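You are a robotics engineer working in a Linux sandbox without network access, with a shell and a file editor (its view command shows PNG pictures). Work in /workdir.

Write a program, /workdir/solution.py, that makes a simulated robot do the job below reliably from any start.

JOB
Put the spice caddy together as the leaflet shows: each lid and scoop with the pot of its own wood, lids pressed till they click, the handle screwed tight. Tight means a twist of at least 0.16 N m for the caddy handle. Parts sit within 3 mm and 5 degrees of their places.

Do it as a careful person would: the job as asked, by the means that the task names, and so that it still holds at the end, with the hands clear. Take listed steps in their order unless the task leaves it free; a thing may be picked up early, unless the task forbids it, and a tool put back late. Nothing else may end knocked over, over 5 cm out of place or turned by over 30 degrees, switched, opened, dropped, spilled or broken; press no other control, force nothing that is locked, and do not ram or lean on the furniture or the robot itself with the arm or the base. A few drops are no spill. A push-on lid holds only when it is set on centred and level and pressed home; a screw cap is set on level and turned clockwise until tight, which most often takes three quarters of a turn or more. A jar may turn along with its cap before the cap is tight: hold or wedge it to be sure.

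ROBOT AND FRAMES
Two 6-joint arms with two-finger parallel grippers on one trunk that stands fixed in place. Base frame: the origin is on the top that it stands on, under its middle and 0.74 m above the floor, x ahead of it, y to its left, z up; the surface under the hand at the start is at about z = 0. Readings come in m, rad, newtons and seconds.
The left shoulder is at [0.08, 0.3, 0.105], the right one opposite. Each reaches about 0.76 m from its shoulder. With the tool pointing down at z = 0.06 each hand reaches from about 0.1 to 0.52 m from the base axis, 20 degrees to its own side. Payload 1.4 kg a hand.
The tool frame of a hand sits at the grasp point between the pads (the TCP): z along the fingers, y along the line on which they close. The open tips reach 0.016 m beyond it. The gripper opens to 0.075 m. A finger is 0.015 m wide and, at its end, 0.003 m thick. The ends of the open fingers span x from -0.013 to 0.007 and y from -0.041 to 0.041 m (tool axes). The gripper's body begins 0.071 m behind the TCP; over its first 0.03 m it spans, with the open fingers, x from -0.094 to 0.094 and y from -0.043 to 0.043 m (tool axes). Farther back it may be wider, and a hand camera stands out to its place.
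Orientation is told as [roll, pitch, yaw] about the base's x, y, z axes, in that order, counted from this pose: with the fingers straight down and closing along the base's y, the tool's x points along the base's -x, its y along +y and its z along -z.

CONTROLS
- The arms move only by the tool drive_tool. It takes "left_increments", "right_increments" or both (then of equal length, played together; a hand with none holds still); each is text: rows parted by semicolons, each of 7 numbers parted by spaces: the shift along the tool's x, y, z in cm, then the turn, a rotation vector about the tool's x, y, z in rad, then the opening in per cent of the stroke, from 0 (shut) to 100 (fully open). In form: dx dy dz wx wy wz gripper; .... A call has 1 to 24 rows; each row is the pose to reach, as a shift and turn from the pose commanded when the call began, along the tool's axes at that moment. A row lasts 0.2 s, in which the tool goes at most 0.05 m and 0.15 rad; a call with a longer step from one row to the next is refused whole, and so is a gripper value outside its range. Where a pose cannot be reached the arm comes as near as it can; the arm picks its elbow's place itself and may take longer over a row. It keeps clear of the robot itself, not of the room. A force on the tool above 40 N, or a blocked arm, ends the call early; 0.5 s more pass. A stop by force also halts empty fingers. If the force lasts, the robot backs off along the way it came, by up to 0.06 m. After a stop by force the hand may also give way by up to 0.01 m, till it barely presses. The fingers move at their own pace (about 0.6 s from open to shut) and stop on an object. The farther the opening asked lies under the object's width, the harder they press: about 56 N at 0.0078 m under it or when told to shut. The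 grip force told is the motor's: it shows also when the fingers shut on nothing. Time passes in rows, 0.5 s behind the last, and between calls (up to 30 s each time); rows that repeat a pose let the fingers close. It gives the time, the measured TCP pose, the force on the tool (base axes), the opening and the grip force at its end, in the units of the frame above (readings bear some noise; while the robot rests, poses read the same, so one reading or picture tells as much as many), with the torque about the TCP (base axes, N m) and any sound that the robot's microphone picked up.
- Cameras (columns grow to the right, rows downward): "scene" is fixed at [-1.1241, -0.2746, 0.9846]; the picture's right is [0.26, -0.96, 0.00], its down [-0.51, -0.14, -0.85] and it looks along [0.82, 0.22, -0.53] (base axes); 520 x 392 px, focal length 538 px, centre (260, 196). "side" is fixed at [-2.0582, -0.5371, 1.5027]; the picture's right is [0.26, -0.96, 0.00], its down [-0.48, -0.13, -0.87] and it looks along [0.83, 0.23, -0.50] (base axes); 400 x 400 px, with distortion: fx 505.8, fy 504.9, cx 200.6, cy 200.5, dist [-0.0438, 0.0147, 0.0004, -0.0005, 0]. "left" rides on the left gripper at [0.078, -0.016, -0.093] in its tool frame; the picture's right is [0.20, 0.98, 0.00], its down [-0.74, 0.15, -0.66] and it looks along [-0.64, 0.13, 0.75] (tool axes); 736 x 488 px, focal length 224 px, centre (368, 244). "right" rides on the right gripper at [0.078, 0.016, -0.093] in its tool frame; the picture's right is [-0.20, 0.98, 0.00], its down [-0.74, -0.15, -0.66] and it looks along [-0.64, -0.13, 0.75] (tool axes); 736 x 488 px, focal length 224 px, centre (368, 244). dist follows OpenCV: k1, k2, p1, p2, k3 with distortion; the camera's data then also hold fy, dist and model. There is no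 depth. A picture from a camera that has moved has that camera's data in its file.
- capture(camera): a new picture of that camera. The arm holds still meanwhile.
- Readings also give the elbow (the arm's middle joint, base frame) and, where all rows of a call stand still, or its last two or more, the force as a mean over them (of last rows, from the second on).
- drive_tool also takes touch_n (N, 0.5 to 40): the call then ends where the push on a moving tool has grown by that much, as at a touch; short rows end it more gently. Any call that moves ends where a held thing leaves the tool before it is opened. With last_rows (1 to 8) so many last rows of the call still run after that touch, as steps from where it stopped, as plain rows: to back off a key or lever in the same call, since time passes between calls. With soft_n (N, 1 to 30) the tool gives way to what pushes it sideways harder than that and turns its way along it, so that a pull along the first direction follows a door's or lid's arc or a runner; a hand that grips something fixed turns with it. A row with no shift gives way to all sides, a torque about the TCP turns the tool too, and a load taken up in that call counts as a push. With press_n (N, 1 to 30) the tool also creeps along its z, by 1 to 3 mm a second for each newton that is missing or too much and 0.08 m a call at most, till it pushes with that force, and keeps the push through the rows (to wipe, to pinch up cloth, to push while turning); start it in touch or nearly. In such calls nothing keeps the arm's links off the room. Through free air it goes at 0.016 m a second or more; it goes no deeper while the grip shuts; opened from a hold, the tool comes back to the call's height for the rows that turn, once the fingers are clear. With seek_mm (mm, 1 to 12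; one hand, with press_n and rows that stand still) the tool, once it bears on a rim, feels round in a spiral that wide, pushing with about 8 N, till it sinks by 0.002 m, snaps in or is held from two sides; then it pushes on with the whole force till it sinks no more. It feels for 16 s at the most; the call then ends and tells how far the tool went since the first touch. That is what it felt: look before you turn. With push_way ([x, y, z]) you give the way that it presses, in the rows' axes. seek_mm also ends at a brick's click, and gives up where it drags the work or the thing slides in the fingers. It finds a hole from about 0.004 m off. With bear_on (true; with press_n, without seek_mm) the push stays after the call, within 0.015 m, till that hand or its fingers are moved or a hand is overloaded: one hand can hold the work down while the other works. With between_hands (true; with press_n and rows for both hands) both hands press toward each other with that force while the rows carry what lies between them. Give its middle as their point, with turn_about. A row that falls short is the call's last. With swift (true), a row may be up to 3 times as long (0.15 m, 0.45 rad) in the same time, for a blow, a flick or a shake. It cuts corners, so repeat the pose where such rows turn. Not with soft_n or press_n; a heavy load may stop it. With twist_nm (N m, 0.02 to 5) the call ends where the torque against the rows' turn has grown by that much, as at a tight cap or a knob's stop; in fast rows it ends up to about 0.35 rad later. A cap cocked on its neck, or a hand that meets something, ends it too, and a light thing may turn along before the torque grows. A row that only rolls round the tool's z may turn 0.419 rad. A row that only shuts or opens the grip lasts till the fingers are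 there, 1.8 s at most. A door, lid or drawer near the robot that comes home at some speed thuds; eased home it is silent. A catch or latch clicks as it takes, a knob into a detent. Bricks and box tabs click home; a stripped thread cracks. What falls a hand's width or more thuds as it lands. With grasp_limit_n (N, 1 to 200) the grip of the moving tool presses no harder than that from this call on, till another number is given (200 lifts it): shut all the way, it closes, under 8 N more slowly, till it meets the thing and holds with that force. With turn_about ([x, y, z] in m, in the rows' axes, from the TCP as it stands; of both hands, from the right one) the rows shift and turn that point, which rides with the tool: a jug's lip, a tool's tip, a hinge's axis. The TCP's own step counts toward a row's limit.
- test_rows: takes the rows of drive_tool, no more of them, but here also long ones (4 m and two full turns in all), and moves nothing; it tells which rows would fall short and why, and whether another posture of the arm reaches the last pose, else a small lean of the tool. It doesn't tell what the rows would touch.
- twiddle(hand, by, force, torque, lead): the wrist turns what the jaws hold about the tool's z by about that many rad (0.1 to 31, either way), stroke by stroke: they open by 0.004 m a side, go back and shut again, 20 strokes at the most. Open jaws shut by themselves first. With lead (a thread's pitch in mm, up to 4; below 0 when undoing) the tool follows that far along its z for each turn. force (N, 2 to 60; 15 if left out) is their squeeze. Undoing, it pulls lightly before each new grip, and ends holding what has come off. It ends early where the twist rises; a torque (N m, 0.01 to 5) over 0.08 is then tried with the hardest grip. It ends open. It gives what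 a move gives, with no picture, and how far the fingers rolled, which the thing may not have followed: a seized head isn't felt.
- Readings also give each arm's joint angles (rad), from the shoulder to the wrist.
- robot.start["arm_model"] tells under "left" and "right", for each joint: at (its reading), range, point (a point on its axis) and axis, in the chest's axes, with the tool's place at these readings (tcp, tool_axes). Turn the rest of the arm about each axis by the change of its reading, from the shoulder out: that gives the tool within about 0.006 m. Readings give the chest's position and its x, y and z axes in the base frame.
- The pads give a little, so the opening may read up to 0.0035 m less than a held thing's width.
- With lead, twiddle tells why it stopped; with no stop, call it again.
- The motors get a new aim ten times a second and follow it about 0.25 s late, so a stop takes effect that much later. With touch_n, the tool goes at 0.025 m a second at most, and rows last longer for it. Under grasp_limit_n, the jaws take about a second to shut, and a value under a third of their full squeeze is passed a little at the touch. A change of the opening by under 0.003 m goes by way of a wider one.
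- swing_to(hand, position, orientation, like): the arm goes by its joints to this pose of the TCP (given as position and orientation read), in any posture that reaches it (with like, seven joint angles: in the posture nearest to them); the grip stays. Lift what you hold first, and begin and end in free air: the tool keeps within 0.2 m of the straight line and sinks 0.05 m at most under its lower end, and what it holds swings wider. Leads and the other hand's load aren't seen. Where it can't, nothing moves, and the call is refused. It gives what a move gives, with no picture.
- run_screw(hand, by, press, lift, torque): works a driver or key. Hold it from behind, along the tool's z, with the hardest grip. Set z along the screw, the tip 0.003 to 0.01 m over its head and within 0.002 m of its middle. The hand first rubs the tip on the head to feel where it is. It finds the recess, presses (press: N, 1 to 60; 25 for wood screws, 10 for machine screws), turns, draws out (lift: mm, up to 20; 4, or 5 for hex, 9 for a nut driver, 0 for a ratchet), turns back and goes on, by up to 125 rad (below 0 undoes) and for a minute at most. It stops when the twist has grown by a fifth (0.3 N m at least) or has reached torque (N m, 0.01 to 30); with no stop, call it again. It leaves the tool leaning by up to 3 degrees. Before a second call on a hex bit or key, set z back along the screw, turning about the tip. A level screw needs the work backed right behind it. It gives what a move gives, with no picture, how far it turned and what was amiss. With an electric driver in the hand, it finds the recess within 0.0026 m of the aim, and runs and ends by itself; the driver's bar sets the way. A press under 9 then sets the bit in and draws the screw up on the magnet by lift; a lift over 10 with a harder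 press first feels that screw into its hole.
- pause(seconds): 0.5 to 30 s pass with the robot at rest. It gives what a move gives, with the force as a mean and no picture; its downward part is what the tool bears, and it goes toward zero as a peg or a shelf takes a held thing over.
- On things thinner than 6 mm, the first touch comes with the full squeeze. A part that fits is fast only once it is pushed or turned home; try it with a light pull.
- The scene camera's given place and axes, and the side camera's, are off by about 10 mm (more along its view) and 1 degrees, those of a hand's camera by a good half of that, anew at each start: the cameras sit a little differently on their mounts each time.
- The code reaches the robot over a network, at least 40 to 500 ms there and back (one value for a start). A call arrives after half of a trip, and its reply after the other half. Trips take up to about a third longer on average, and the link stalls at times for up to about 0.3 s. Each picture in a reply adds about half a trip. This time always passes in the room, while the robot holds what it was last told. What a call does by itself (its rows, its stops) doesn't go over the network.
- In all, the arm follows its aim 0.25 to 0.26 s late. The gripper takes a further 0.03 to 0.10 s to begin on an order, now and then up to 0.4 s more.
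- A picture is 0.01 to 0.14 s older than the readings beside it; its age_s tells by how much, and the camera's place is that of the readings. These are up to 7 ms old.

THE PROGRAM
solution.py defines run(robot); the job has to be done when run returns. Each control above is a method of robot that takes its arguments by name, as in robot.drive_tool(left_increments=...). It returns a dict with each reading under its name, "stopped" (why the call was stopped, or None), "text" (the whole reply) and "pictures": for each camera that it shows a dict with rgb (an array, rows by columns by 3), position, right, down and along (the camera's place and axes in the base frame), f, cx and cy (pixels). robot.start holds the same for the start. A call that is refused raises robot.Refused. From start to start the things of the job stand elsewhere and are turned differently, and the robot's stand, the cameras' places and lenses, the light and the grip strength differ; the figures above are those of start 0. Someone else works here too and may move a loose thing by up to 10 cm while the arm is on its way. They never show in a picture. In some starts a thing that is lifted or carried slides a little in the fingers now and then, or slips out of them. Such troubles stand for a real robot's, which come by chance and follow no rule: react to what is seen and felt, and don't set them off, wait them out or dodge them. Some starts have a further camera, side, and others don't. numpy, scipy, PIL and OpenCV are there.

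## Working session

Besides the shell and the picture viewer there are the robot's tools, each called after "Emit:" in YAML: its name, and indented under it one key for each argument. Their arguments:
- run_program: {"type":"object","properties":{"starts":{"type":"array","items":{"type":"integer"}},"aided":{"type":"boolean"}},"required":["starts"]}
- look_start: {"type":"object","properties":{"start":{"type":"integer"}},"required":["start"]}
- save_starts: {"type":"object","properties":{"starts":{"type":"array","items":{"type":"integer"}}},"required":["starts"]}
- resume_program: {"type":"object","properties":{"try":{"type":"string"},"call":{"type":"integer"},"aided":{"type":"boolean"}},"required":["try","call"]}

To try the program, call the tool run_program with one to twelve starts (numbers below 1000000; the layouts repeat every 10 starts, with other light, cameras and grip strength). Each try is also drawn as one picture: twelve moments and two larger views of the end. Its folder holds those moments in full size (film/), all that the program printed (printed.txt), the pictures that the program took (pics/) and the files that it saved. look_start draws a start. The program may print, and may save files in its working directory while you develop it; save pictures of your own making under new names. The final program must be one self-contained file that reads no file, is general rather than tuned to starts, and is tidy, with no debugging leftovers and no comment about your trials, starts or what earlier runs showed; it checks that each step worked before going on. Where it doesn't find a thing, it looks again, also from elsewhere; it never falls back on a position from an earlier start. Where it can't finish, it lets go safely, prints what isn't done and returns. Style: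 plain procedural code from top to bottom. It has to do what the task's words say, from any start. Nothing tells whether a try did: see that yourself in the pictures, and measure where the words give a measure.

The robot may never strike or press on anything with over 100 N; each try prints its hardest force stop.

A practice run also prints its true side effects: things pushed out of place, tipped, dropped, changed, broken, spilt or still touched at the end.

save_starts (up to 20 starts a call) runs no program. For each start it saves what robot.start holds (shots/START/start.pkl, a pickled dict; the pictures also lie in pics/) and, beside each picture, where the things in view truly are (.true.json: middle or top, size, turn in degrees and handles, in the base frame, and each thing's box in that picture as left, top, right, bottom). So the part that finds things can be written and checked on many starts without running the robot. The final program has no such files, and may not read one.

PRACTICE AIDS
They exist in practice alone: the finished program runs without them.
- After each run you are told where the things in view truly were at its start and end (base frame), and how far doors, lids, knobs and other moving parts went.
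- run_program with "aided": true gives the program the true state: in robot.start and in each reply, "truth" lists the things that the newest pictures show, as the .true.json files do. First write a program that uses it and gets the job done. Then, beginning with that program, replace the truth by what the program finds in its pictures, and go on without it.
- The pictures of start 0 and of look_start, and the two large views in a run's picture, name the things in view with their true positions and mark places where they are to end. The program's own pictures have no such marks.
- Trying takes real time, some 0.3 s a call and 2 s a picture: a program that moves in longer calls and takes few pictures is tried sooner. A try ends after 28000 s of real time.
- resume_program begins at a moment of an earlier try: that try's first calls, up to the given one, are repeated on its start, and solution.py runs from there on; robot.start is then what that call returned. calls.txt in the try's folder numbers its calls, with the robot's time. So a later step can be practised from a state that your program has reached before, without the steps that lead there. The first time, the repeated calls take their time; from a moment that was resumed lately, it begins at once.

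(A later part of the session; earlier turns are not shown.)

```bash
cd /workdir; cat src/30_arm.py src/40_fit.py
```

```text
# ---------------------------------------------------------------- the arms
# The six joints of an arm: base, shoulder, elbow, wrist pitch, wrist yaw and roll.

SIDES = {"left": 1, "right": -1}
UPPER_ARM, FOREARM, FOREARM_BEND, WRIST = 0.264, np.hypot(0.245, 0.06), np.arctan2(0.06, 0.245), 0.074
LOWEST = np.array([-2.583, -1.536, 0.035, -1.536, 0.035, -2.059])
HIGHEST = np.array([3.019, 2.059, 3.054, 1.536, 3.107, 2.059])
DOWN = turn("y", np.pi)
TOOL = DOWN @ shift(0.044, 0, 0.1664)
STROKE = 75 * MM
NUDGES = np.vstack([np.zeros(6), 1e-5 * np.eye(6)])


def other_hand(hand):
    return "left" if hand == "right" else "right"


def arm_base(hand):
    return np.array([0.06, 0.3 * SIDES[hand], 0.105])


def links(hand, joints):
    """The poses of upper arm, forearm, wrist and tool at these joint angles."""
    side, q = SIDES[hand], np.moveaxis(np.asarray(joints, float), -1, 0)
    upper = shift(*arm_base(hand)) @ turn("z", -side * q[0]) @ shift(0.02) @ turn("y", q[1])
    fore = upper @ shift(z=UPPER_ARM) @ turn("y", q[2] - FOREARM_BEND)
    wrist = fore @ shift(z=FOREARM) @ turn("y", q[3] + FOREARM_BEND - np.pi)
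    tool = wrist @ shift(z=-WRIST) @ turn("x", side * (q[4] - np.pi / 2)) @ turn("z", side * q[5]) @ TOOL
    return upper, fore, wrist, tool


def tool_at(hand, joints):
    return links(hand, joints)[3]


def levers_of(poses):
    """How a pose shifts and turns with each joint, from the poses that NUDGES of the joints give."""
    origin = shift(*poses[0, :3, 3])
    return np.array([to_vector(inv(origin) @ pose @ inv(poses[0]) @ origin) for pose in poses[1:]]).T / NUDGES.max()


def joints_for(hand, tool):
    """The joint angles that bring the tool to these poses; not a number beyond the arm's length."""
    side, flange = SIDES[hand], tool @ inv(TOOL)
    x, y, z = np.moveaxis(flange[..., :3, 3] - arm_base(hand), -1, 0)
    bearing = np.arctan2(y, x)
    local = turn("z", -bearing) @ flange
    pitch = np.arctan2(local[..., 0, 2], local[..., 2, 2])
    yaw = np.arcsin(np.clip(-local[..., 1, 2], -1, 1))
    roll = np.arctan2(local[..., 1, 0], local[..., 1, 1])
    out, up = np.hypot(x, y) - 0.02 + WRIST * np.sin(pitch), z + WRIST * np.cos(pitch)
    cosine = (out ** 2 + up ** 2 - UPPER_ARM ** 2 - FOREARM ** 2) / (2 * UPPER_ARM * FOREARM)
    bend = np.arccos(np.where(np.abs(cosine) <= 1, cosine, np.nan))
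    shoulder = np.arctan2(out, up) - np.arctan2(FOREARM * np.sin(bend), UPPER_ARM + FOREARM * np.cos(bend))
    elbow = bend + FOREARM_BEND
    return np.stack([-side * bearing, shoulder, elbow, pitch + np.pi - shoulder - elbow,
                     side * yaw + np.pi / 2, side * roll], axis=-1)


def leeway(joints):
    """How far the joints are from their limits and the elbow from being straight."""
    lowest = np.maximum(LOWEST, [-9, -9, FOREARM_BEND + 0.15, -9, 0.3, -9])
    highest = np.minimum(HIGHEST, [9, 9, 9, 9, np.pi - 0.3, 9])
    return np.nan_to_num(np.minimum(joints - lowest, highest - joints).min(axis=-1), nan=-1.0)


def facing(heading, pitch):
    """The tool pointing down, turned to a heading, its fingers then pitched forward."""
    return turn("z", heading) @ turn("y", -np.asarray(pitch)) @ DOWN


def read_pose(reply, hand):
    pose = shift(*reply[hand + "_position"])
    pose[:3, :3] = Rotation.from_euler("xyz", reply[hand + "_orientation"]).as_matrix()
    return pose @ DOWN


# ---------------------------------------------------------------- fitting shapes to a picture

def project(view, points):
    """The pixels of points given in the camera's frame."""
    return points[..., :2] / np.maximum(points[..., 2:], 1e-3) * view["f"] + view["centre"]


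def inside_picture(view, pixels, border=4):
    height, width = view["rgb"].shape[:2]
    return ((pixels >= border) & (pixels <= np.array([width, height]) - 1 - border)).all(axis=-1)


def sample(image, pixels):
    pixels = pixels.astype(np.float32)
    return cv2.remap(image, pixels[..., 0], pixels[..., 1], cv2.INTER_CUBIC, borderMode=cv2.BORDER_REPLICATE)


def hidden(points, form, pose, swell):
    """Which points, in the camera's frame, lie behind a shape swollen by so much."""
    back = inv(pose)
    start, eye = apply(back, points), back[:3, 3]
    rays = unit(start - eye)
    result = np.zeros(len(points), bool)
    for piece in form["pieces"]:
        middle = piece["middle"] - eye
        near = middle @ middle - (rays @ middle) ** 2 < (piece["radius"] + 2 * abs(swell)) ** 2
        if near.any():
            normals, offsets = piece["planes"][:, :3], piece["planes"][:, 3] - swell
            here, there = start[near] @ normals.T + offsets, normals @ eye + offsets
            crossing = here / np.where(np.abs(here - there) < 1e-12, 1e-12, here - there)
            enter = np.where(here > 0, np.where(there > 0, 2.0, crossing), 0.0).max(axis=1)
            result[near] |= enter < np.where(there > 0, crossing, 1.0).min(axis=1)
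    return result


def visible_edges(view, form, pose, others):
    """The edges of a shape at a pose in the camera's frame that the camera sees past the others."""
    edges = form["edges"]
    ray = unit(inv(pose)[:3, 3] - edges["at"])
    first, second = dot(edges["face"], ray), dot(edges["other"], ray)
    lit = (edges["rim"] != 0) & (first > 0.15) & ((second > 0.15) | (edges["rim"] == INNER) & (second < 0))
    index = np.nonzero(lit | (edges["rim"] == 0) & ((first > 0) != (second > 0)))[0]
    points = apply(pose, edges["at"][index])
    keep = inside_picture(view, project(view, points)) & (points[:, 2] > 0.02)
    beyond = 2 if form["round"] else 1  # a turned part's edges don't show against the part itself
    keep[keep] = ~hidden(points[keep] * beyond, form, pose, -0.5 * MM) | lit[index][keep]
    for other, other_pose, swell in others:
        keep[keep] = ~hidden(points[keep], other, other_pose, swell)
    index, points = index[keep], points[keep]
    lit, face, other = lit[index], edges["face"][index], edges["other"][index]
    plane = np.cross(edges["along"][index], ray[index])
    plane *= np.sign(dot(plane, np.where(lit[:, None], other, face + other)))[:, None]
    pixels = project(view, points)
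    length = norm(project(view, points + edges["along"][index] @ pose[:3, :3].T) - pixels, axis=1)
    return {"index": index, "at": edges["at"][index], "pixels": pixels, "lit": lit,
            "outward": unit((plane @ pose[:3, :3].T)[:, :2]), "weight": np.minimum(length / 3, 1)}


def find_steps(view, edges, reach):
    """For each edge, how far outward the picture's step in colour lies, and how strong it is."""
    offsets = np.arange(-reach - 1.5, reach + 1.6, 0.5)
    across = edges["pixels"][:, None] + offsets[:, None] * edges["outward"][:, None]
    along = (edges["outward"][:, ::-1] * [1, -1])[:, None]
    colours = sum(sample(view["rgb"], across + k * along) for k in (-1, 0, 1)) / 3
    inner = unit(colours[:, :2].sum(axis=1))
    change = colours[:, -2:].sum(axis=1) - colours[:, :2].sum(axis=1)
    shading = 0.95 if reach > 2 else 0.75  # a step in brightness alone may be mere shading
    change = unit(change - shading * dot(change, inner)[:, None] * inner)
    change[edges["lit"]] = -unit(np.ones(3))
    slope = dot(colours[:, 2:] - colours[:, :-2], change[:, None])
    peak = (slope[:, 1:-1] >= slope[:, :-2]) & (slope[:, 1:-1] >= slope[:, 2:])
    near = np.exp(-0.5 * (offsets[2:-2] / reach) ** 2)
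    best = np.argmax(slope[:, 1:-1] * peak * near, axis=1)
    rows = np.arange(len(best))
    before, top, after = (slope[rows, best + k] for k in range(3))
    fine = np.clip(0.25 * (before - after) / np.minimum(before - 2 * top + after, -1e-6), -0.25, 0.25)
    return offsets[best + 2] + fine, np.maximum(top, 0) * peak[rows, best]


def fit(view, form, guess, spread, others=(), reaches=(8, 5, 3, 2, 2), start=None):
    """Moves a shape from a guess at its pose in the camera's frame onto the picture's edges.

    spread is the guess's covariance. Gives the pose, the number and the share of its visible
    edges that the picture bears out, and the curvature and the pull of their misses.
    """
    pose, prior = guess if start is None else start, inv(spread)
    for reach in reaches:
        edges = visible_edges(view, form, pose, others)
        if edges["weight"].sum() < 8:
            return {"pose": guess, "support": 0.0, "count": 0.0}
        offset, strength = find_steps(view, edges, reach)
        found = edges["pixels"] + offset[:, None] * edges["outward"]
        trust = edges["weight"] * np.clip((strength - 2) / 8, 0, 1) / max(1.0, reach / 4) ** 2
        step = np.zeros(6)
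        for _ in range(4):
            pose = pose @ to_pose(step)
            points = apply(pose, edges["at"])
            miss = dot(found - project(view, points), edges["outward"])
            slopes = np.c_[edges["outward"], -dot(edges["outward"], points[:, :2]) / points[:, 2]]
            slopes = (slopes * view["f"] / points[:, 2:]) @ pose[:3, :3]
            slopes = np.c_[slopes, np.cross(edges["at"], slopes)]
            weight = trust / (1 + (miss / (0.3 * reach)) ** 2)
            curvature, pull = slopes.T @ (slopes * weight[:, None]), slopes.T @ (weight * miss)
            drift = to_vector(inv(guess) @ pose)
            step = np.linalg.solve(curvature + prior, pull - prior @ drift)
    tolerance = 0.6 + 0.25 * MM * view["f"] / points[:, 2]
    count = edges["weight"] @ ((np.abs(miss) < tolerance) & (strength > 3))
    return {"pose": pose, "support": count / edges["weight"].sum(), "count": count,
            "curvature": curvature, "pull": pull, "strain": np.sqrt(drift @ prior @ drift)}


def fit_widely(view, form, guess, spread, others=()):
    """The best of fits from several starts, as far apart as the guess's doubt asks for."""
    best = fit(view, form, guess, spread, others)
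    if best["support"] < 0.85:
        sideways = np.c_[np.eye(2), -guess[:2, 3] / guess[2, 3]] @ guess[:3, :3] @ np.eye(3, 6)
        steps = spread @ sideways.T @ inv(np.linalg.cholesky(sideways @ spread @ sideways.T)).T
        for angle in np.arange(6) * np.pi / 3:
            start = guess @ to_pose(steps @ [1.6 * np.cos(angle), 1.6 * np.sin(angle)])
            other = fit(view, form, guess, spread, others, (12, 8, 5, 3, 2, 2), start)
            if other["count"] * other["support"] > best["count"] * best["support"]:
                best = other
            if best["support"] > 0.85:
                break
    return best


def silhouette(view, form, pose):
    """The pixels that a shape covers."""
    mask = np.zeros(view["rgb"].shape[:2], np.uint8)
    for piece in form["pieces"]:
        points = apply(pose, piece["points"])
        if (points[:, 2] > 0.01).any():
            corners = np.clip(project(view, points), -2e4, 2e4) * 16
            cv2.fillConvexPoly(mask, cv2.convexHull(corners.astype(np.int32)), 1, cv2.LINE_8, 4)
    return mask > 0
```

```bash
cd /workdir; cat src/50_belief.py src/60_find.py
```

```text
# ---------------------------------------------------------------- what is known, and how well
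# One Kalman filter holds each arm's joint offsets, the pose of its base, the slack by which its
# tool is off besides, and the poses of the things.

THINGS = ["board", "leaflet", "rest", *PLACES]
STATES = {name: slice(6 * k, 6 * k + 6) for k, name in
          enumerate([hand + part for hand in SIDES for part in ("", " base", " slack")] + THINGS)}
OFFSET_DOUBT = np.diag(np.square(np.array([0.6, 0.6, 0.6, 2.5, 1.8, 2.5]) * DEG))
BASE_DOUBT = np.diag(np.square([9 * MM, 3 * MM, 4 * MM, 0.3 * DEG, 0.3 * DEG, 0.3 * DEG]))
BASE_ERROR = shift(z=-3 * MM) @ turn("y", -1 * DEG)
SLACK_DOUBT = doubt(2.5 * MM, 3.5 * MM, 0.5 * DEG, 0.4 * DEG)
SLACK_JITTER = doubt(0.5 * MM, 0.5 * MM, 0.15 * DEG, 0.15 * DEG)
SHAPE_DOUBT = doubt(0.15 * MM, 0.15 * MM, 0.1 * DEG, 0.1 * DEG)


def nominal_mount(hand):
    """The hand camera's pose in the tool's frame, as drawn."""
    side = SIDES[hand]
    mount = shift(0.0774, -0.016 * side, -0.0939)
    mount[:3, :3] = np.array([[0.2028 * side, 0.9792, 0], [-0.7386, 0.153 * side, -0.6565],
                              [-0.6429, 0.1331 * side, 0.7543]]).T
    return to_pose(to_vector(mount))


def new_job(robot):
    job = SimpleNamespace(robot=robot, reply=robot.start, doubt=np.zeros((6 * len(STATES),) * 2),
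                          offsets={}, mounts={}, table_colour={}, openings={}, joints={}, leads={}, attended={},
                          poses={}, lost={}, held={}, fitted=[], fast=[], heard=[], detours=[], viewpoints=[], rounds=0)
    for hand in SIDES:
        job.offsets[hand], job.mounts[hand] = np.zeros(6), nominal_mount(hand)
        job.openings[hand], job.leads[hand] = STROKE, np.zeros(6)
        job.joints[hand] = job.attended[hand] = joints_for(hand, read_pose(robot.start, hand))
        job.doubt[STATES[hand], STATES[hand]] = OFFSET_DOUBT
        believe(job, hand + " base", shift(*arm_base(hand)) @ BASE_ERROR, BASE_DOUBT)
        believe(job, hand + " slack", np.eye(4), SLACK_DOUBT)
    return job


def own_axes(name, pose):
    """Takes a small move into a thing's own axes. How a round part is turned about its axis neither shows nor matters."""
    return adjoint(pose) * np.c_[[1, 1, 1, 1, 1, not (name in SHAPES and SHAPES[name]["round"])]]


def believe(job, name, pose, spread, on=None):
    """Starts afresh with a thing at a pose, perhaps on another thing; its spread is given in level axes."""
    turned, state = own_axes(name, inv(pose) @ shift(*pose[:3, 3])), STATES[name]
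    job.poses[name] = pose
    job.doubt[state, :] = job.doubt[:, state] = 0
    if on:
        lever = adjoint(inv(pose) @ job.poses[on])
        job.doubt[state, :] = lever @ job.doubt[STATES[on], :]
        job.doubt[:, state] = job.doubt[:, STATES[on]] @ lever.T
    job.doubt[state, state] += turned @ spread @ turned.T
    for part in job.fitted if name == "board" else []:
        believe(job, part, pose @ PLACES[part], doubt(0.7 * MM, 0.5 * MM, 0.7 * DEG, 2 * DEG), name)


def forget(job, name):
    """Drops a thing from what is known, but for keeping clear of where it was. The parts fitted to the board go with it."""
    for gone in [name] + (job.fitted if name == "board" else []):
        if gone in job.poses:
            job.lost[gone] = job.poses.pop(gone)


def loosen(job, name, spread):
    """Allows for a thing having moved. The parts fitted to the board move with it."""
    slopes = np.zeros((len(job.doubt), 6))
    for moved in [name] + (job.fitted if name == "board" else []):
        slopes[STATES[moved]] = own_axes(moved, inv(job.poses[moved]) @ shift(*job.poses[name][:3, 3]))
    job.doubt = job.doubt + slopes @ spread @ slopes.T


def true_tool(job, hand, joints=None):
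    """Where the tool truly is at these joint readings, or now."""
    joints = job.joints[hand] if joints is None else joints
    base = job.poses[hand + " base"] @ shift(*-arm_base(hand))
    return base @ tool_at(hand, joints + job.offsets[hand]) @ job.poses[hand + " slack"]


def joints_to_reach(job, hand, tool):
    """The joint readings at which the tool truly is at these poses."""
    base = job.poses[hand + " base"] @ shift(*-arm_base(hand))
    return joints_for(hand, inv(base) @ tool @ inv(job.poses[hand + " slack"])) - job.offsets[hand]


def camera_of(job, view):
    return true_tool(job, view["hand"], view["joints"]) @ job.mounts[view["hand"]]


def expect(job, view, name):
    """A thing's pose in the camera's frame, and how that changes with the filter's states."""
    hand = view["hand"]
    tools = true_tool(job, hand, view["joints"] + NUDGES)
    lever = -adjoint(inv(job.poses[name]) @ tools[0])
    slopes = np.zeros((6, len(job.doubt)))
    slopes[:, STATES[name]], slopes[:, STATES[hand + " slack"]] = np.eye(6), lever
    slopes[:, STATES[hand + " base"]] = -adjoint(inv(job.poses[name]) @ job.poses[hand + " base"])
    slopes[:, STATES[hand]] = lever @ levers_of(inv(tools[0]) @ tools)
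    return inv(tools[0] @ job.mounts[hand]) @ job.poses[name], slopes


def learn(job, view, name, seen):
    """Takes a fit of a thing into the filter."""
    taken = np.zeros(len(job.doubt))
    for _ in range(3):
        pose, slopes = expect(job, view, name)
        spread = slopes @ job.doubt @ slopes.T + SHAPE_DOUBT
        gain = job.doubt @ slopes.T @ inv(np.eye(6) + seen["curvature"] @ spread)
        miss = to_vector(inv(seen["pose"]) @ pose) - slopes @ taken
        step = gain @ (seen["pull"] - seen["curvature"] @ miss) - taken
        for hand in SIDES:
            job.offsets[hand] = job.offsets[hand] + step[STATES[hand]]
        for other, pose in job.poses.items():
            job.poses[other] = pose @ to_pose(step[STATES[other]])
        taken += step
    job.doubt = job.doubt - gain @ seen["curvature"] @ slopes @ job.doubt
    job.doubt = (job.doubt + job.doubt.T) / 2


def standing(job):
    """The things that stand somewhere, and are known to."""
    return [name for name in THINGS if name in job.poses]


def in_hand(job, view, but=None):
    """The fingers and what they hold: shapes, their poses in the camera's frame and their margins."""
    back, held = inv(job.mounts[view["hand"]]), job.held.get(view["hand"])
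    load = [(SHAPES[held["name"]], back @ held["pose"], 1.5 * MM)] if held and held["name"] != but else []
    return [(view["fingers"], back, 1.2 * MM)] + load


def in_the_way(job, view, but=None):
    """All that may hide a thing from the camera."""
    back = inv(camera_of(job, view))
    return in_hand(job, view, but) + [(SHAPES[name], back @ job.poses[name], 0.0 if name in ("board", "rest") else 2 * MM)
                                      for name in standing(job) if name != but]


def showing(job, view, name):
    """How much of a thing's edges a picture should show."""
    pose = inv(camera_of(job, view)) @ job.poses[name]
    return visible_edges(view, SHAPES[name], pose, in_the_way(job, view, name))["weight"].sum()


def sight(job, view, name, least=0.7):
    """Looks for a thing where it is expected and learns from it. None means that it is out of view."""
    if showing(job, view, name) < 20:
        return None
    pose, slopes = expect(job, view, name)
    others = in_the_way(job, view, name)
    seen = fit_widely(view, SHAPES[name], pose, slopes @ job.doubt @ slopes.T + SHAPE_DOUBT, others)
    found = bool(seen["support"] >= least and seen["strain"] < 5)
    note("   see", name, round(seen["support"], 2), round(seen["count"]), round(seen.get("strain", 0), 1), to_vector(inv(pose) @ seen["pose"]) / [MM, MM, MM, DEG, DEG, DEG])
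    if found:
        learn(job, view, name, seen)
    return found


def make_view(job, hand, picture):
    camera = shift(*picture["position"])
    camera[:3, :3] = np.array([picture["right"], picture["down"], picture["along"]]).T
    return {"hand": hand, "rgb": picture["rgb"].astype(np.float32), "f": picture["f"],
            "centre": np.array([picture["cx"], picture["cy"]]) - 0.5,
            "joints": joints_for(hand, to_pose(to_vector(camera)) @ inv(nominal_mount(hand))),
            "fingers": fingers_shape(min(job.reply[hand + "_opening"], STROKE))}


def attend(job, view):
    """Turns to a picture: the more the arm's posture differs from the last one, the less its slack is known."""
    hand = view["hand"]
    name, change = hand + " slack", (view["joints"] - job.attended[hand]) * [0.4, 1, 1, 0.5, 0.7, 0.4]
    kept, state = np.exp(-change @ change / 2), STATES[name]
    job.poses[name], job.attended[hand] = to_pose(kept * to_vector(job.poses[name])), view["joints"]
    job.doubt[state, :] *= kept
    job.doubt[:, state] *= kept
    job.doubt[state, state] += (1 - kept ** 2) * SLACK_DOUBT + SLACK_JITTER


def measure_mount(job, hand, views):
    """Finds where the camera sits on the hand from the fingers in its pictures."""
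    guess = inv(nominal_mount(hand))
    spread = adjoint(inv(guess)) @ doubt(4 * MM, 7 * MM, 0.35 * DEG, 0.35 * DEG) @ adjoint(inv(guess)).T
    fits = sorted((fit_widely(view, view["fingers"], guess, spread) for view in views), key=lambda seen: -seen["count"])
    best = [to_vector(inv(guess) @ seen["pose"]) for seen in fits[:3]]
    job.mounts[hand] = inv(guess @ to_pose(np.median(best, axis=0)))
    return fits[0]["support"] > 0.7


# ---------------------------------------------------------------- finding things anew

CELL = 5 * MM
CELLS = np.stack(np.meshgrid(np.arange(-0.3, 1.0, CELL), np.arange(-0.6, 0.95, CELL), indexing="ij"), axis=-1)


def ground_pixels(job, view, height):
    """The pixels at which the table's cells show, raised to a height, and how well each is seen."""
    points = apply(inv(camera_of(job, view)), np.dstack([CELLS, np.full(CELLS.shape[:2], height)]))
    pixels = project(view, points)
    blind = sum(silhouette(view, form, pose) for form, pose, _ in in_hand(job, view)).astype(np.float32)
    seen = inside_picture(view, pixels) & (sample(cv2.dilate(blind, np.ones((7, 7))), pixels) < 0.5)
    return pixels, seen / dot(points, points) ** 2


def from_above(job, views, paint, height=0.0):
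    """A map of the table, painted with a measure taken of each picture; zero where nothing is seen."""
    total, weights = 0.0, 1e-9
    for view in views:
        pixels, weight = ground_pixels(job, view, height)
        total, weights = total + weight * sample(paint(job, view), pixels), weights + weight
    return (total / weights).astype(np.float32)


def measure_table_colour(job, hand, views):
    middle = (np.abs(CELLS - [0.3, 0]) < [0.2, 0.3]).all(axis=-1)
    colours = []
    for view in views:
        pixels, weight = ground_pixels(job, view, 0.0)
        colours.append(sample(view["rgb"], pixels)[middle & (weight > 0)])
    colours = np.concatenate(colours) + 4
    warmth = colours[:, 0] / colours[:, 2]
    job.table_colour[hand] = np.median(colours[warmth <= np.median(warmth)], axis=0)


def tints(job, view):
    """How much lighter, warmer and redder than the table each pixel is."""
    if "tints" not in view:
        colours = np.log((cv2.GaussianBlur(view["rgb"], (0, 0), 0.7) + 4) / job.table_colour[view["hand"]])
        red, green, blue = np.moveaxis(colours.astype(np.float32), -1, 0)
        view["tints"] = green, red - blue, red - green
    return view["tints"]


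def ramp(values, low, high):
    return np.clip((values - low) / (high - low), 0, 1)


def woodenness(job, view):
    return 2 * ramp(tints(job, view)[1], 0.3, 0.5) - 1


def oakness(job, view):
    light, warm, _ = tints(job, view)
    return 2 * ramp(warm, 0.55, 0.8) * ramp(light, -0.7, -0.4) - 1


def tableness(job, view):
    light, warm, red = tints(job, view)
    return 2 * ramp(np.abs(warm), 0.25, 0.15) * ramp(np.abs(red), 0.16, 0.1) * ramp(np.abs(light + 0.2), 0.75, 0.6) - 1


def paperness(job, view):
    light, warm, _ = tints(job, view)
    return ramp(light, 0.15, 0.4) * ramp(warm, 0.65, 0.5) * ramp(warm, 0.1, 0.2) - np.maximum(tableness(job, view), 0)


def match_flat(chart, patches, yaws, count):
    """The poses at which a pattern of oblongs (x, y, half length, half width, worth) suits a map best."""
    x, y = np.meshgrid(*[np.arange(-55, 56) * CELL] * 2, indexing="ij")
    scores = []
    for yaw in yaws:
        u, v = x * np.cos(yaw) + y * np.sin(yaw), y * np.cos(yaw) - x * np.sin(yaw)
        pattern = sum(worth * ramp(np.abs(u - px), a + CELL / 2, a - CELL / 2) * ramp(np.abs(v - py), b + CELL / 2, b - CELL / 2)
                      for px, py, a, b, worth in np.array(patches) * [MM, MM, MM, MM, 1])
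        scores.append(cv2.filter2D(chart, -1, pattern.astype(np.float32), borderType=cv2.BORDER_CONSTANT))
    scores, which, poses = np.max(scores, axis=0), np.argmax(scores, axis=0), []
    for _ in range(count):
        cell = np.unravel_index(np.argmax(scores), scores.shape)
        poses.append(shift(*CELLS[cell]) @ turn("z", yaws[which[cell]]))
        scores[norm(CELLS - CELLS[cell], axis=-1) < 0.05] = -np.inf
    return poses


def adopt(job, views, name, poses, spread, least=0.7):
    """Tries a thing at several poses, and keeps the one that the pictures bear out best."""
    trials = []
    for pose in poses:
        believe(job, name, pose, spread)
        for view in views:
            guess, slopes = expect(job, view, name)
            seen = fit(view, SHAPES[name], guess, slopes @ job.doubt @ slopes.T + SHAPE_DOUBT,
                       in_the_way(job, view, name), (16, 12, 8, 5, 3, 2, 2))
            if seen["support"] >= least:
                trials.append((seen["count"] * seen["support"] ** 4, pose, view, seen))
    for tried in [name] + (job.fitted if name == "board" else []):
        del job.poses[tried]
    if trials:
        _, pose, view, seen = max(trials, key=lambda trial: trial[0])
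        believe(job, name, pose, spread)
        attend(job, view)
        learn(job, view, name, seen)
    return bool(trials)


def on_table(across, spin):
    return doubt(across, 0.3 * MM, 0.2 * DEG, spin)


def find_board(job, views):
    chart = from_above(job, views, oakness, BOARD_TOP * MM)
    poses = match_flat(chart, [(0, 0, 125, 85, 2), (0, 0, 150, 110, -1)], np.arange(0, 180, 4) * DEG, 2)
    return adopt(job, views, "board", [pose @ turn("z", half) for pose in poses for half in (0, np.pi)],
                 on_table(0.02, 6 * DEG))


def find_table(job, views):
    """Maps the bare table, and the extent of its top."""
    job.bare = from_above(job, views, tableness) > 0.5
    _, labels, stats, _ = cv2.connectedComponentsWithStats(cv2.erode(job.bare.astype(np.uint8), np.ones((3, 3))))
    outline = cv2.convexHull(cv2.findNonZero((labels == 1 + np.argmax(stats[1:, cv2.CC_STAT_AREA])).astype(np.uint8)))
    job.table = cv2.fillConvexPoly(np.zeros(labels.shape, np.uint8), outline, 1) > 0


def cell_of(points):
    index = np.rint((np.asarray(points)[..., :2] - CELLS[0, 0]) / CELL).astype(int)
    return tuple(np.moveaxis(np.clip(index, 0, np.array(CELLS.shape[:2]) - 1), -1, 0))


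def find_leaflet(job, views):
    patches = [(0, -86, 210, 10, 1), (0, -106, 210, 10, -1), (-230, -86, 20, 10, -1), (230, -86, 20, 10, -1)]
    poses = match_flat(from_above(job, views, paperness), patches, np.arange(-180, 0, 2) * DEG, 3)
    return adopt(job, views, "leaflet", poses, doubt(0.01, 1 * MM, 0.5 * DEG, 2 * DEG), 0.6)


def find_rest(job, views):
    inland = cv2.erode(job.table.astype(np.uint8), np.ones((9, 9))) > 0
    chart = np.where(inland, from_above(job, views, unexplained, 10 * MM), -1).astype(np.float32)
    patches = [(0, y, 105, 7, 2) for y in (-19, 19)] + [(0, 0, 115, 38, -0.7)]
    return adopt(job, views, "rest", match_flat(chart, patches, np.arange(0, 180, 3) * DEG, 3), on_table(5 * MM, 2 * DEG), 0.6)


def wood_of(kind, tint):
    """The wood that has this tint in a part of this kind; a pot shows mostly its shaded side."""
    tones = {"ash": (0.45, 0.64, 0.26), "cherry": (-0.1, 1.13, 0.59), "walnut": (-0.45, 0.73, 0.39)}
    tint = np.add(tint, [0.6 if kind == "pot" else 0, 0, 0])
    return min(tones, key=lambda wood: norm((tint - tones[wood]) / [0.3, 0.12, 0.06]))


def upright_poses(name):
    """The ways in which a part may stand on a level face."""
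    return turn("z", np.arange(1 if SHAPES[name]["round"] else 24) * 15 * DEG)


def unexplained(job, view):
    """How wooden each pixel is; zero where a known thing or the hand shows."""
    wood = woodenness(job, view)
    for form, pose, _ in in_the_way(job, view):
        covered = cv2.dilate(silhouette(view, form, pose).astype(np.uint8), np.ones((5, 5))) > 0
        wood[covered & (tints(job, view)[0] < -0.25 if form.get("kind") == "rest" else True)] = 0
    return wood


def ground_under(job, view, pixels, height):
    """The points at a height that show at these pixels."""
    camera = camera_of(job, view)
    rays = np.c_[(pixels - view["centre"]) / view["f"], np.ones(len(pixels))] @ camera[:3, :3].T
    return camera[:3, 3] + rays * (height - camera[2, 3]) / np.minimum(rays[:, 2:], -1e-3)


def blobs(job, view, wood):
    """Patches of wood on the table that may be parts: their distance, their place and their pixels."""
    mask = cv2.morphologyEx((wood > 0.3).astype(np.uint8), cv2.MORPH_OPEN, np.ones((3, 3)))
    _, labels, stats, _ = cv2.connectedComponentsWithStats(mask)
    found, camera = [], camera_of(job, view)[:3, 3]
    for label in np.nonzero(stats[1:, cv2.CC_STAT_AREA] >= 40)[0] + 1:
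        pixels = np.argwhere(labels == label)[:, ::-1]
        points = ground_under(job, view, pixels, 10 * MM)
        distances = norm(points - camera, axis=1)
        foot = points[distances <= np.percentile(distances, 30)].mean(axis=0)
        area = len(pixels) * (norm(foot - camera) / view["f"]) ** 2
        if job.table[cell_of(foot)] and 1e-4 < area < 0.03:
            found.append({"distance": norm(foot - camera), "foot": foot, "pixels": pixels, "view": view})
    return found


def lay_over(job, blob, wood, form, poses):
    """Slides a shape at each of these poses over a blob; gives the poses that suit it best."""
    view, pixels = blob["view"], blob["pixels"]
    back, gap = inv(camera_of(job, view)), max(1.5, 3 * MM * view["f"] / blob["distance"])
    spots = np.stack(np.meshgrid(*[np.arange(low - 2 * gap, high + 2 * gap, max(gap, (high - low) / 25))
                                   for low, high in zip(pixels.min(axis=0), pixels.max(axis=0))]), axis=-1).reshape(-1, 2)
    middle, results = np.concatenate([piece["points"] for piece in form["pieces"]]), []
    middle = (middle.min(axis=0) + middle.max(axis=0)) / 2
    for pose in poses:
        centre = apply(pose, middle)
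        moves = ground_under(job, view, np.vstack([pixels.mean(axis=0), spots]), centre[2]) - centre
        edges = visible_edges(view, form, back @ shift(*moves[0]) @ pose, ())
        use = np.nonzero(~edges["lit"])[0]
        use = use[::1 + len(use) // 70]
        if len(use) > 10:
            outline = project(view, apply(back, apply(pose, edges["at"][use]) + moves[:, None]))
            across = gap * edges["outward"][use]
            scores = (sample(wood, outline - across) - sample(wood, outline + across)) @ edges["weight"][use]
            results.append((scores.max() / edges["weight"][use].sum() / 2, shift(*moves[np.argmax(scores)]) @ pose))
    return [pose for score, pose in sorted(results, key=lambda result: -result[0])[:3] if score > 0.3]


def near_rest(job, point, margin):
    return "rest" in job.poses and (np.abs(apply(inv(job.poses["rest"]), point)[:2]) < np.add([0.105, 0.026], margin)).all()


def rest_doubt(job, pose, across, spin):
    """The doubt of a pose on the table; a part that touches the scoop rest may lean on it."""
    return doubt(across, 4 * MM, 12 * DEG, spin) if near_rest(job, pose[:3, 3], 0.03) else on_table(across, spin)


def likely_poses(job, name, point):
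    """The groups of poses in which a part may be near a point."""
    groups = [upright_poses(name)]
    if SHAPES[name]["kind"] == "scoop" and near_rest(job, point, 0.05):
        groups.append(raised(groups[0], 14 * MM))
        groups += [raised(groups[0] @ turn("x", roll * DEG), 2 * MM) for roll in (-25, 25)]
    return groups


def try_part(job, blob, wood, name):
    """How well a part explains a blob, at the pose that does so best."""
    view, form, best = blob["view"], SHAPES[name], {"score": 0.0}
    camera, others = camera_of(job, view), in_the_way(job, view)
    for pose in [pose for group in likely_poses(job, name, blob["foot"]) for pose in lay_over(job, blob, wood, form, group)]:
        believe(job, name, pose, rest_doubt(job, pose, 0.01, 12 * DEG))
        guess, slopes = expect(job, view, name)
        seen = fit(view, form, guess, slopes @ job.doubt @ slopes.T + SHAPE_DOUBT, others, (6, 4, 3, 3, 2, 2))
        del job.poses[name]
        covered = silhouette(view, form, seen["pose"]).astype(np.uint8)
        inner = (cv2.erode(covered, np.ones((3, 3))) > 0) & (wood != 0)
        if seen["count"] < 15 or inner.sum() < 20 or seen["strain"] > 5:
            continue
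        if name != "handle" and not name.startswith(wood_of(form["kind"], [np.median(tint[inner]) for tint in tints(job, view)])):
            continue
        around = cv2.dilate(covered, np.ones((9, 9))) > cv2.dilate(covered, np.ones((3, 3)))
        overlap = -room(job, carried(camera @ seen["pose"], part_balls(name)), [other for other in THINGS if other not in job.poses]).min()
        score = (seen["support"] * np.mean(wood[inner] > 0) * (1 - np.mean(wood[around] > 0) / 2)
                 - 0.2 * ramp(overlap, 5 * MM, 10 * MM))
        if score > best["score"]:
            best = {"score": score, "name": name, "pose": pose, "seen": seen}
    return best


def find_parts(job, views, names, least):
    """Looks for these parts wherever the pictures show wood that nothing known explains; gives what stays unexplained."""
    left_over = []
    woods = [unexplained(job, view) for view in views]
    found = [dict(blob, wood=wood) for view, wood in zip(views, woods) for blob in blobs(job, view, wood)]
    for blob in sorted(found, key=lambda blob: blob["distance"]):
        missing, view = [name for name in names if name not in job.poses], blob["view"]
        wood = unexplained(job, view)
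        if not missing or np.mean(wood[tuple(blob["pixels"][:, ::-1].T)] > 0) < 0.4:
            continue
        attend(job, view)
        best = max((try_part(job, blob, wood, name) for name in missing), key=lambda trial: trial["score"])
        if best["score"] >= least:
            name, pose = best["name"], best["pose"]
            believe(job, name, pose, rest_doubt(job, pose, 0.01, 12 * DEG))
            learn(job, view, name, best["seen"])
            note("found", name, round(best["score"], 2), round(blob["distance"], 2))
        else:
            left_over.append(blob["foot"])
            note("blob", blob["foot"][:2] * 100, round(blob["distance"], 2), best.get("name"), round(best["score"], 2))
    return left_over
```

```bash
cd /workdir; cat src/70_move.py src/75_look.py
```

```text
# ---------------------------------------------------------------- keeping clear

# Balls that cover a finger (z, y beyond its pad, radius, the x of each) and the rest of the hand.
FINGER_BALLS = np.array([(x, y, z, r) for z, y, r, row in (
    (14, 1.4, 1.5, (-4.3, 0, 4.3)), (5, 2.4, 2.5, (-12, -5, 3.3)), (-4, 3.2, 3.5, (-20, -9, 2.5)),
    (-13, 4, 4.5, (-27, -17, -8, 1.5)), (-26, 7.5, 7, (-37, -24, -12, -1)), (-40, 11, 9.5, (-48, -33, -18, -3)),
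    (-55, 15, 12, (-60, -42, -24, -6))) for x in row]) * MM
BODY_BALLS = np.array([(x, y, -80, 21) for x in (-75, -53, -31, -8) for y in (-24, 0, 24)]
                      + [(-44, 0, z, 38) for z in (-115, -145, -175)] + [(20, 0, -113, 14), (50, 0, -113, 14)]) * MM
TRUNK_BALLS = np.array([(0, 0, 0.02, 0.06), (0, 0, 0.07, 0.06)]
                       + [(-0.2 * (z - 0.1), 0, z, 0.045) for z in np.arange(0.1, 0.7, 0.04)])
FOOT_BALLS = np.array([(0, 0, z, 0.055) for z in (-0.08, -0.04, 0, 0.04)]
                      + [(x, y, -0.115, 0.03) for x in (-0.02, 0.02) for y in (-0.08, -0.05, 0.05, 0.08)])


def carried(poses, balls):
    """Balls (x, y, z, radius) given in the frame of these poses."""
    centres = balls[:, :3] @ np.swapaxes(poses[..., :3, :3], -1, -2) + poses[..., None, :3, 3]
    return np.concatenate([centres, np.broadcast_to(balls[:, 3:], centres.shape[:-1] + (1,))], axis=-1)


def hand_balls(hand, opening):
    finger = FINGER_BALLS + [0, opening / 2, 0, 0]
    return np.vstack([finger, finger * [1, -1, 1, 1], BODY_BALLS, [(0.088, -0.016 * SIDES[hand], -0.108, 0.022)]])


def link_balls(hand, joints):
    upper, fore, wrist, _ = links(hand, joints)
    return np.concatenate([carried(pose, np.array([(0, 0, z, 0.05) for z in np.linspace(*span)]))
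                           for pose, span in ((upper, (0.1, UPPER_ARM, 4)), (fore, (0.06, FOREARM, 5)),
                                              (wrist, (-WRIST, -WRIST, 1)))], axis=-2)


def part_balls(name):
    """Balls that cover a part, in its own frame."""
    points = SHAPES[name]["edges"]["at"]
    cells = np.unique(np.rint(points / (12 * MM)), axis=0, return_index=True)[1]
    return np.c_[points[cells], np.full(len(cells), 2 * MM)]


def gaps_to(form, pose, balls):
    """How far each ball is from a shape, up to 0.06 m."""
    x, y, z, length, width, rounding, height = form["blocks"].T
    points, gaps = apply(inv(pose), balls[..., :3]), np.full(balls.shape[:-1], 0.06)
    extent = np.array([(np.abs(x) + length + rounding).max(), (np.abs(y) + width + rounding).max(), (z + height).max()])
    near = (np.abs(points) < extent + 0.06 + balls[..., 3:]).all(axis=-1)
    px, py, pz = points[near].T[..., None]
    aside = np.hypot(np.maximum(np.abs(px - x) - length, 0), np.maximum(np.abs(py - y) - width, 0)) - rounding
    above = np.abs(pz - z) - height
    distance = np.hypot(np.maximum(aside, 0), np.maximum(above, 0)) + np.minimum(np.maximum(aside, above), 0)
    gaps[near] = np.minimum(0.06, distance.min(axis=-1) - balls[near][:, 3])
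    return gaps


def gaps_to_things(job, balls, but=()):
    """How far each ball is from each thing that stands about, or stood there when it was last seen."""
    poses = {**job.lost, **job.poses}
    return [gaps_to(SHAPES[name], poses[name], balls) for name in THINGS if name in poses and name not in but]


def room(job, balls, but=()):
    """How far each ball is from the nearest thing, up to 0.06 m."""
    return np.min([np.full(balls.shape[:-1], 0.06), *gaps_to_things(job, balls, but)], axis=0)


def robot_balls(other, joints):
    """What one hand has to keep clear of on the robot: the trunk, both arms' feet and the other arm."""
    return np.vstack([TRUNK_BALLS, link_balls(other, joints), carried(tool_at(other, joints), hand_balls(other, STROKE)[-18:])]
                     + [carried(shift(*arm_base(side)), FOOT_BALLS) for side in SIDES])


def between(balls, others):
    """How far each ball is from the nearest of the others."""
    return (cdist(balls[..., :3].reshape(-1, 3), others[:, :3]) - others[:, 3]).min(axis=1).reshape(balls.shape[:-1]) - balls[..., 3]


def clearance(job, hand, joints, opening, load=None):
    """The gaps from the arm, the hand and its load to each obstacle, at each row of joint readings."""
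    balls = hand_balls(hand, opening)
    if load:
        balls = np.vstack([balls, carried(load["pose"], part_balls(load["name"]))])
    balls, arm = carried(true_tool(job, hand, joints), balls), link_balls(hand, joints)
    gaps = [balls[..., 2] - balls[..., 3], between(balls, robot_balls(other_hand(hand), job.joints[other_hand(hand)])),
            between(arm, TRUNK_BALLS), *gaps_to_things(job, np.concatenate([balls, arm], axis=-2))]
    return np.stack([gap.min(axis=-1) for gap in gaps], axis=-1)


def pose_steps(poses):
    """The shift and the turn from each pose to the next."""
    cosine = (dot(poses[1:, :3, :3], poses[:-1, :3, :3]).sum(axis=-1) - 1) / 2
    return norm(np.diff(poses[:, :3, 3], axis=0), axis=1), np.arccos(np.clip(cosine, -1, 1))


def joint_line(hand, start, end, stride, swing):
    """Joint angles from start to end, in steps of the tool no longer than a stride and a swing."""
    shifts, turns = pose_steps(tool_at(hand, np.linspace(start, end, 11)))
    return np.linspace(start, end, 1 + max(1, int(np.ceil(10 * max(shifts.max() / stride, turns.max() / swing)))))


def lookout(hand, bearing, pitch):
    """The arm drawn up, with its camera looking out over the table."""
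    return np.array([-SIDES[hand] * bearing, -0.3, np.pi - pitch - 1.18, 1.48, np.pi / 2, 0])


PARKED = {"left": lookout("left", 50 * DEG, 10 * DEG), "right": lookout("right", -20 * DEG, 10 * DEG)}


def find_route(job, hand, start, end):
    """The shortest way by up to two further postures that keeps clear of everything, or None."""
    opening, load, random = job.openings[hand], job.held.get(hand), np.random.default_rng(0)
    opening = job.reply[hand + "_opening"] if load else opening
    vias = []
    for joints in (start, end):
        vias.append(lookout(hand, -SIDES[hand] * joints[0], 15 * DEG))
        for rise in (0.03, 0.06, 0.1, 0.15):
            raised = joints_for(hand, shift(z=rise) @ tool_at(hand, joints))
            vias.append(np.minimum(raised, HIGHEST - 0.07))
    for _ in range(40):
        bearing, pitch = random.uniform(*np.sort([start[0], end[0]]) + [-0.3, 0.3]), random.uniform(0, 0.7)
        shoulder, wrist = random.uniform(-0.6, 0.7), random.uniform(0.9, 1.48)
        vias.append([bearing, shoulder, np.pi + np.pi / 2 - pitch - shoulder - wrist - np.pi / 2, wrist,
                     *(start[4:] + end[4:]) / 2])
    nodes = np.array([start, end] + [via for via in vias if leeway(np.array(via)) > 0.04])
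    tools, gaps = tool_at(hand, nodes)[:, :3, 3], clearance(job, hand, nodes, opening, load)
    lengths = cdist(tools, tools) + 0.08 * cdist(nodes, nodes)
    least = {}

    def margin(a, b):
        """The margin that a stretch keeps; less is asked to an obstacle near a start or an end that has less to it."""
        if (a, b) not in least:
            line = joint_line(hand, nodes[a], nodes[b], 0.012, 0.1)
            gap = clearance(job, hand, line, opening, load)
            away = cdist(tool_at(hand, line)[:, :3, 3], tools[:2])[..., None]
            allowed = (gaps[:2] - 2 * MM + 0.15 * away).min(axis=1)
            least[a, b] = np.where(gap >= allowed, 1.0, gap).min()
        return least[a, b]

    for wanted in (0.022, 0.012, 0.005):
        free = [k for k in range(2, len(nodes)) if gaps[k].min() > wanted]
        routes = [(0, 1)] + [(0, a, 1) for a in free] + [(0, a, b, 1) for a in free for b in free if a != b]
        for route in sorted(routes, key=lambda route: sum(lengths[a, b] for a, b in zip(route, route[1:]))):
            stretches = sorted(zip(route, route[1:]), key=lambda pair: min(pair) > 1)
            if all(margin(a, b) > wanted for a, b in stretches):
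                return nodes[list(route)]
    return None


# ---------------------------------------------------------------- moving

class Setback(Exception):
    """A step did not work out, and has to be tried anew."""


# How far each joint's command runs ahead before friction lets the joint follow, and the torque per radian beyond that.
PLAY = np.array([2.3, 6.3, 6.7, 5.6, 3.9, 2.3]) * 1e-3
STIFFNESS = np.array([80, 80, 80, 10, 10, 10])


def drive(job, hand, line, touching=False, play=PLAY, **options):
    """Plays rows of joint readings, making up for the joints' play; gives why it was stopped, if it was.

    In free air, what a joint falls short is put down to friction, and the next call adds to it.
    While touching, it is put down to the touch, and the next call takes it back.
    """
    start = last = job.joints[hand]
    orders, lead = [start + job.leads[hand]], np.clip(job.leads[hand], -play, play)
    for joints in line:
        moves = np.abs(joints - last) > 1.2e-3
        lead, last = np.where(moves, play * np.sign(joints - last), lead), np.where(moves, joints, last)
        orders += list(joint_line(hand, orders[-1], last + lead, 0.045, 0.14)[1:])
    poses, per_cent = tool_at(hand, orders), 100 * job.openings[hand] / STROKE
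    for first in range(0, len(poses) - 1, 24):
        steps = [to_vector(inv(poses[first]) @ pose) for pose in poses[first + 1:first + 25]]
        rows = [" ".join(f"{number:.4f}" for number in (*100 * step[:3], *step[3:], per_cent)) for step in steps]
        try:
            job.reply = job.robot.drive_tool(**{hand + "_increments": "; ".join(rows)}, **options)
        except job.robot.Refused as refusal:
            raise Setback(f"a move of the {hand} arm was refused: {refusal}")
        job.heard.append(job.reply.get("heard", ""))
        if job.reply["stopped"]:
            break
    job.joints[hand] = joints_for(hand, read_pose(job.reply, hand))
    job.leads[hand] = orders[-1] - job.joints[hand]
    if not touching or job.reply["stopped"]:
        followed = (job.joints[hand] - start) * np.sign(lead) > 3e-3
        job.leads[hand] = np.where(followed, PLAY * np.sign(lead), np.clip(job.leads[hand], -PLAY, PLAY))
    note("drive", hand[0], len(poses) - 1, options or "", "miss", (read_pose(job.reply, hand) - tool_at(hand, line[-1]))[:3, 3] / MM, "F", job.reply[hand + "_ft_force"], job.reply[hand + "_opening"], job.reply["stopped"] or "", {k: v for k, v in job.reply.items() if not k.startswith(("left", "right", "chest", "te", "time", "stopped", "pictures", "truth"))} or "")
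    return job.reply["stopped"]


def follow(job, hand, line, rests=2, touching=False):
    """Goes along rows of joint readings, and comes to rest at the last."""
    if drive(job, hand, [*line] + [line[-1]] * rests, touching):
        raise Setback(f"the {hand} arm was stopped: {job.reply['stopped']}")


def travel(job, hand, joints):
    """Brings the arm into a posture, round whatever is in the way."""
    route = find_route(job, hand, job.joints[hand], joints)
    if route is None:
        raise Setback(f"there is no clear way for the {hand} arm")
    note("travel", hand, len(route), (joints / DEG).round())
    follow(job, hand, np.vstack([joint_line(hand, a, b, 0.035, 0.12) for a, b in zip(route, route[1:])])[1:])
    if norm((tool_at(hand, job.joints[hand]) - tool_at(hand, joints))[:3, 3]) > 0.03:
        raise Setback(f"the {hand} arm did not get where it was sent")


def straight(job, hand, tool, stride=0.012):
    """The joint readings on the tool's straight way to a pose."""
    now = true_tool(job, hand)
    step = to_vector(inv(now) @ tool)
    count = 1 + int(max(norm(step[:3]) / stride, norm(step[3:]) / 0.08))
    line = joints_to_reach(job, hand, np.array([now @ to_pose(step * k / count) for k in range(1, count + 1)]))
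    if np.isnan(line).any():
        raise Setback(f"the {hand} arm cannot reach that far")
    return line


def nudge(job, hand, tool, point, touching=False, pace=0.012):
    """Eases the tool toward a pose, caring most for where a point of it comes to be sideways.

    A joint that turns back lands less surely than one that goes on, so it is left still where the others can make up for it.
    """
    joints = job.joints[hand]
    wanted = straight(job, hand, tool)[-1] - joints
    levers = levers_of(true_tool(job, hand, joints + wanted + NUDGES) @ shift(*point))
    levers /= np.array([0.3 * MM, 0.3 * MM, 1.2 * MM, 0.5 * DEG, 0.5 * DEG, 0.7 * DEG])[:, None]
    choices = []
    for free in map(np.array, product([False, True], repeat=6)):
        step = np.zeros(6)
        step[free] = np.linalg.lstsq(levers[:, free], levers @ wanted, rcond=None)[0]
        scatter = free * (0.5e-3 + 0.25 * np.abs(PLAY * np.sign(step) - np.clip(job.leads[hand], -PLAY, PLAY)))
        choices.append((np.sum((levers @ (step - wanted)) ** 2) + np.sum((levers * scatter) ** 2), step))
    step = min(choices, key=lambda choice: choice[0])[1]
    follow(job, hand, np.linspace(joints, joints + step, 3 + int(np.abs(step).max() / pace))[1:], 2, touching)


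def relax(job, hand):
    """Takes back the part of the command that presses on something."""
    drive(job, hand, [job.joints[hand]] * 2, True, 0 * PLAY)


def bearing_down(job, hand, joints, point, force):
    """The joint angles to ask for so that, at these, a point of the tool presses straight down with a force."""
    return joints - force * levers_of(true_tool(job, hand, joints + NUDGES) @ shift(*point))[2] / STIFFNESS


def set_fingers(job, hand, opening, **options):
    job.openings[hand] = min(opening, STROKE)
    drive(job, hand, [job.joints[hand]], True, **options)


# ---------------------------------------------------------------- looking

LOOKOUTS = {"left": [(70, 35), (15, 35), (-45, 35), (-85, 10), (-10, 10), (65, 10)],
            "right": [(0, 35), (55, 35), (95, 10), (20, 10)]}


def park(job, hand):
    if np.abs(job.joints[hand] - PARKED[hand]).max() > 0.15:
        travel(job, hand, PARKED[hand])


def take_view(job, hand):
    view = make_view(job, hand, job.robot.capture(camera=hand)["pictures"][hand])
    job.leads[hand] = job.leads[hand] + job.joints[hand] - view["joints"]
    job.joints[hand] = view["joints"]
    attend(job, view)
    note("VIEW")
    return view


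def check_things(job, view, but=None):
    """Learns from the things near the camera, the plainest first; gives those that it has seen."""
    camera = camera_of(job, view)[:3, 3]
    names = [name for name in standing(job) if name != but and norm(job.poses[name][:3, 3] - camera) < 0.45]
    return [name for name in sorted(names, key=lambda name: -showing(job, view, name)) if sight(job, view, name)]


def viewpoint(job, hand, point, distance):
    """A posture in which the hand's camera looks down on a point, unlike those tried lately; and what speaks against it."""
    base = arm_base(hand)
    aside, out, up, pitch, spin = (grid.ravel() for grid in np.meshgrid(
        [-0.35, 0, 0.35], np.arange(0.14, 0.63, 0.06), [0.1, 0.14, 0.19, 0.25] if "board" in job.poses else [0.21, 0.26], np.arange(0, 51, 10) * DEG, [-1.0, 0, 1.0]))
    bearing = np.arctan2(*(point - base)[1::-1]) + aside
    tools = shift(base[0] + out * np.cos(bearing), base[1] + out * np.sin(bearing), up) @ facing(bearing + spin, pitch)
    joints, cameras = joints_to_reach(job, hand, tools), tools @ job.mounts[hand]
    rays, seen = point - cameras[:, :3, 3], (inv(cameras) @ np.r_[point, 1])[:, :3]
    costs = ((np.log(norm(rays, axis=1) / distance) / 0.25) ** 2 + (np.arccos(-unit(rays)[:, 2]) / 0.6) ** 2
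             + (1 - unit(seen) @ unit(np.array([0, -0.4, 1]))) / 0.04 + 0.2 * spin ** 2)
    for earlier in job.viewpoints[-6:]:
        costs += 4 * np.exp(-(norm(cameras[:, :3, 3] - earlier, axis=1) / 0.06) ** 2)
    best = np.argsort(np.where(leeway(joints) > 0.08, costs, np.inf))[:80]
    sight_lines = np.concatenate([np.linspace(cameras[best, :3, 3], point, 12, axis=1)[:, :-2], np.zeros((80, 10, 1))], axis=2)
    costs = costs[best] + 10 * (np.minimum(room(job, sight_lines), between(sight_lines, TRUNK_BALLS)).min(axis=1) < 0.01)
    costs[clearance(job, hand, joints[best], STROKE, job.held.get(hand)).min(axis=1) < 0.03] = np.inf
    return joints[best[np.argmin(costs)]], costs.min()


def look_down_on(job, point, distance):
    """Takes a picture of a point from nearby, with the hand that suits it better."""
    choices = {hand: viewpoint(job, hand, point, distance) for hand in job.held or SIDES}
    hand = min(choices, key=lambda hand: choices[hand][1])
    if not np.isfinite(choices[hand][1]):
        raise Setback("no hand can get a closer look")
    park(job, other_hand(hand))
    if hand not in job.held:
        job.openings[hand] = STROKE
    job.viewpoints.append((true_tool(job, hand, choices[hand][0]) @ job.mounts[hand])[:3, 3])
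    travel(job, hand, choices[hand][0])
    return take_view(job, hand)


def look_round(job):
    """Takes pictures of the whole table with both hands, from other places each time."""
    views, aside = [], (0, 14, -14)[job.rounds % 3]
    job.rounds += 1
    for hand, lookouts in LOOKOUTS.items():
        for bearing, pitch in lookouts:
            with suppress(Setback):
                travel(job, hand, lookout(hand, (bearing + aside) * DEG, pitch * DEG))
                views.append(take_view(job, hand))
    return views


def get_ready(job):
    """Draws both arms up, and gets to know their cameras; gives the pictures taken."""
    views = [make_view(job, hand, job.robot.start["pictures"][hand]) for hand in SIDES]
    for hand in SIDES:
        bearing = -SIDES[hand] * job.joints[hand][0]
        follow(job, hand, straight(job, hand, shift(*true_tool(job, hand)[:2, 3], 0.16) @ facing(bearing, 8 * DEG), 0.03), 0)
        follow(job, hand, [lookout(hand, bearing, 25 * DEG)], 0)
    views += look_round(job)
    for hand in SIDES:
        own = [view for view in views if view["hand"] == hand]
        measure_mount(job, hand, own)
        measure_table_colour(job, hand, own)
    return views


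def weed_out(job, views):
    """Learns from the pictures, and forgets the loose things that they do not bear out."""
    votes = dict.fromkeys(standing(job), 0)
    for view in views:
        attend(job, view)
        for name in sorted(votes, key=lambda name: -showing(job, view, name)):
            votes[name] += {None: 0, True: 3, False: -1}[sight(job, view, name)]
    for name in votes:
        if votes[name] < 0 and name not in job.fitted:
            note("weeded", name)
            forget(job, name)
            if name != "board":
                del job.lost[name]


def take_stock(job, views):
    """Finds what is not yet known in pictures of the whole table; gives the places of what stays unexplained."""
    if "board" not in job.poses:
        find_board(job, [view for view in views if view["hand"] == "left"]) or find_board(job, views)
    weed_out(job, views)
    find_table(job, views)
    for name, find in (("leaflet", find_leaflet), ("rest", find_rest)):
        if name not in job.poses:
            find(job, views)
    for least in (0.8, 0.6):
        unexplained = find_parts(job, views, loose_parts(job), least)
    weed_out(job, views)
    return unexplained


def loose_parts(job):
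    return [name for name in PLACES if name not in job.fitted + [held["name"] for held in job.held.values()]]


def search_near(job, name, point, distance):
    """Looks for a thing from nearby; tells whether it is found."""
    view = look_down_on(job, point, distance)
    check_things(job, view)
    if name == "board":
        find_board(job, [view])
    else:
        find_parts(job, [view], loose_parts(job), 0.65)
    return name in job.poses


def search(job, name):
    """Finds a thing anew: round where it last was, then all over the table, then at whatever is unexplained."""
    if name in job.lost:
        point = job.lost[name][:3, 3] * [1, 1, 0]
        if any(search_near(job, name, point, distance) for distance in (0.28, 0.28, 0.33)):
            return
    for hand in SIDES:
        park(job, hand)
    unexplained, visited = take_stock(job, look_round(job)), []
    for point in unexplained:
        if name not in job.poses and all(norm(point - other) > 0.06 for other in visited):
            visited.append(point)
            search_near(job, name, point, 0.2)
    if name not in job.poses:
        raise Setback(f"the {name} is not to be found")
```

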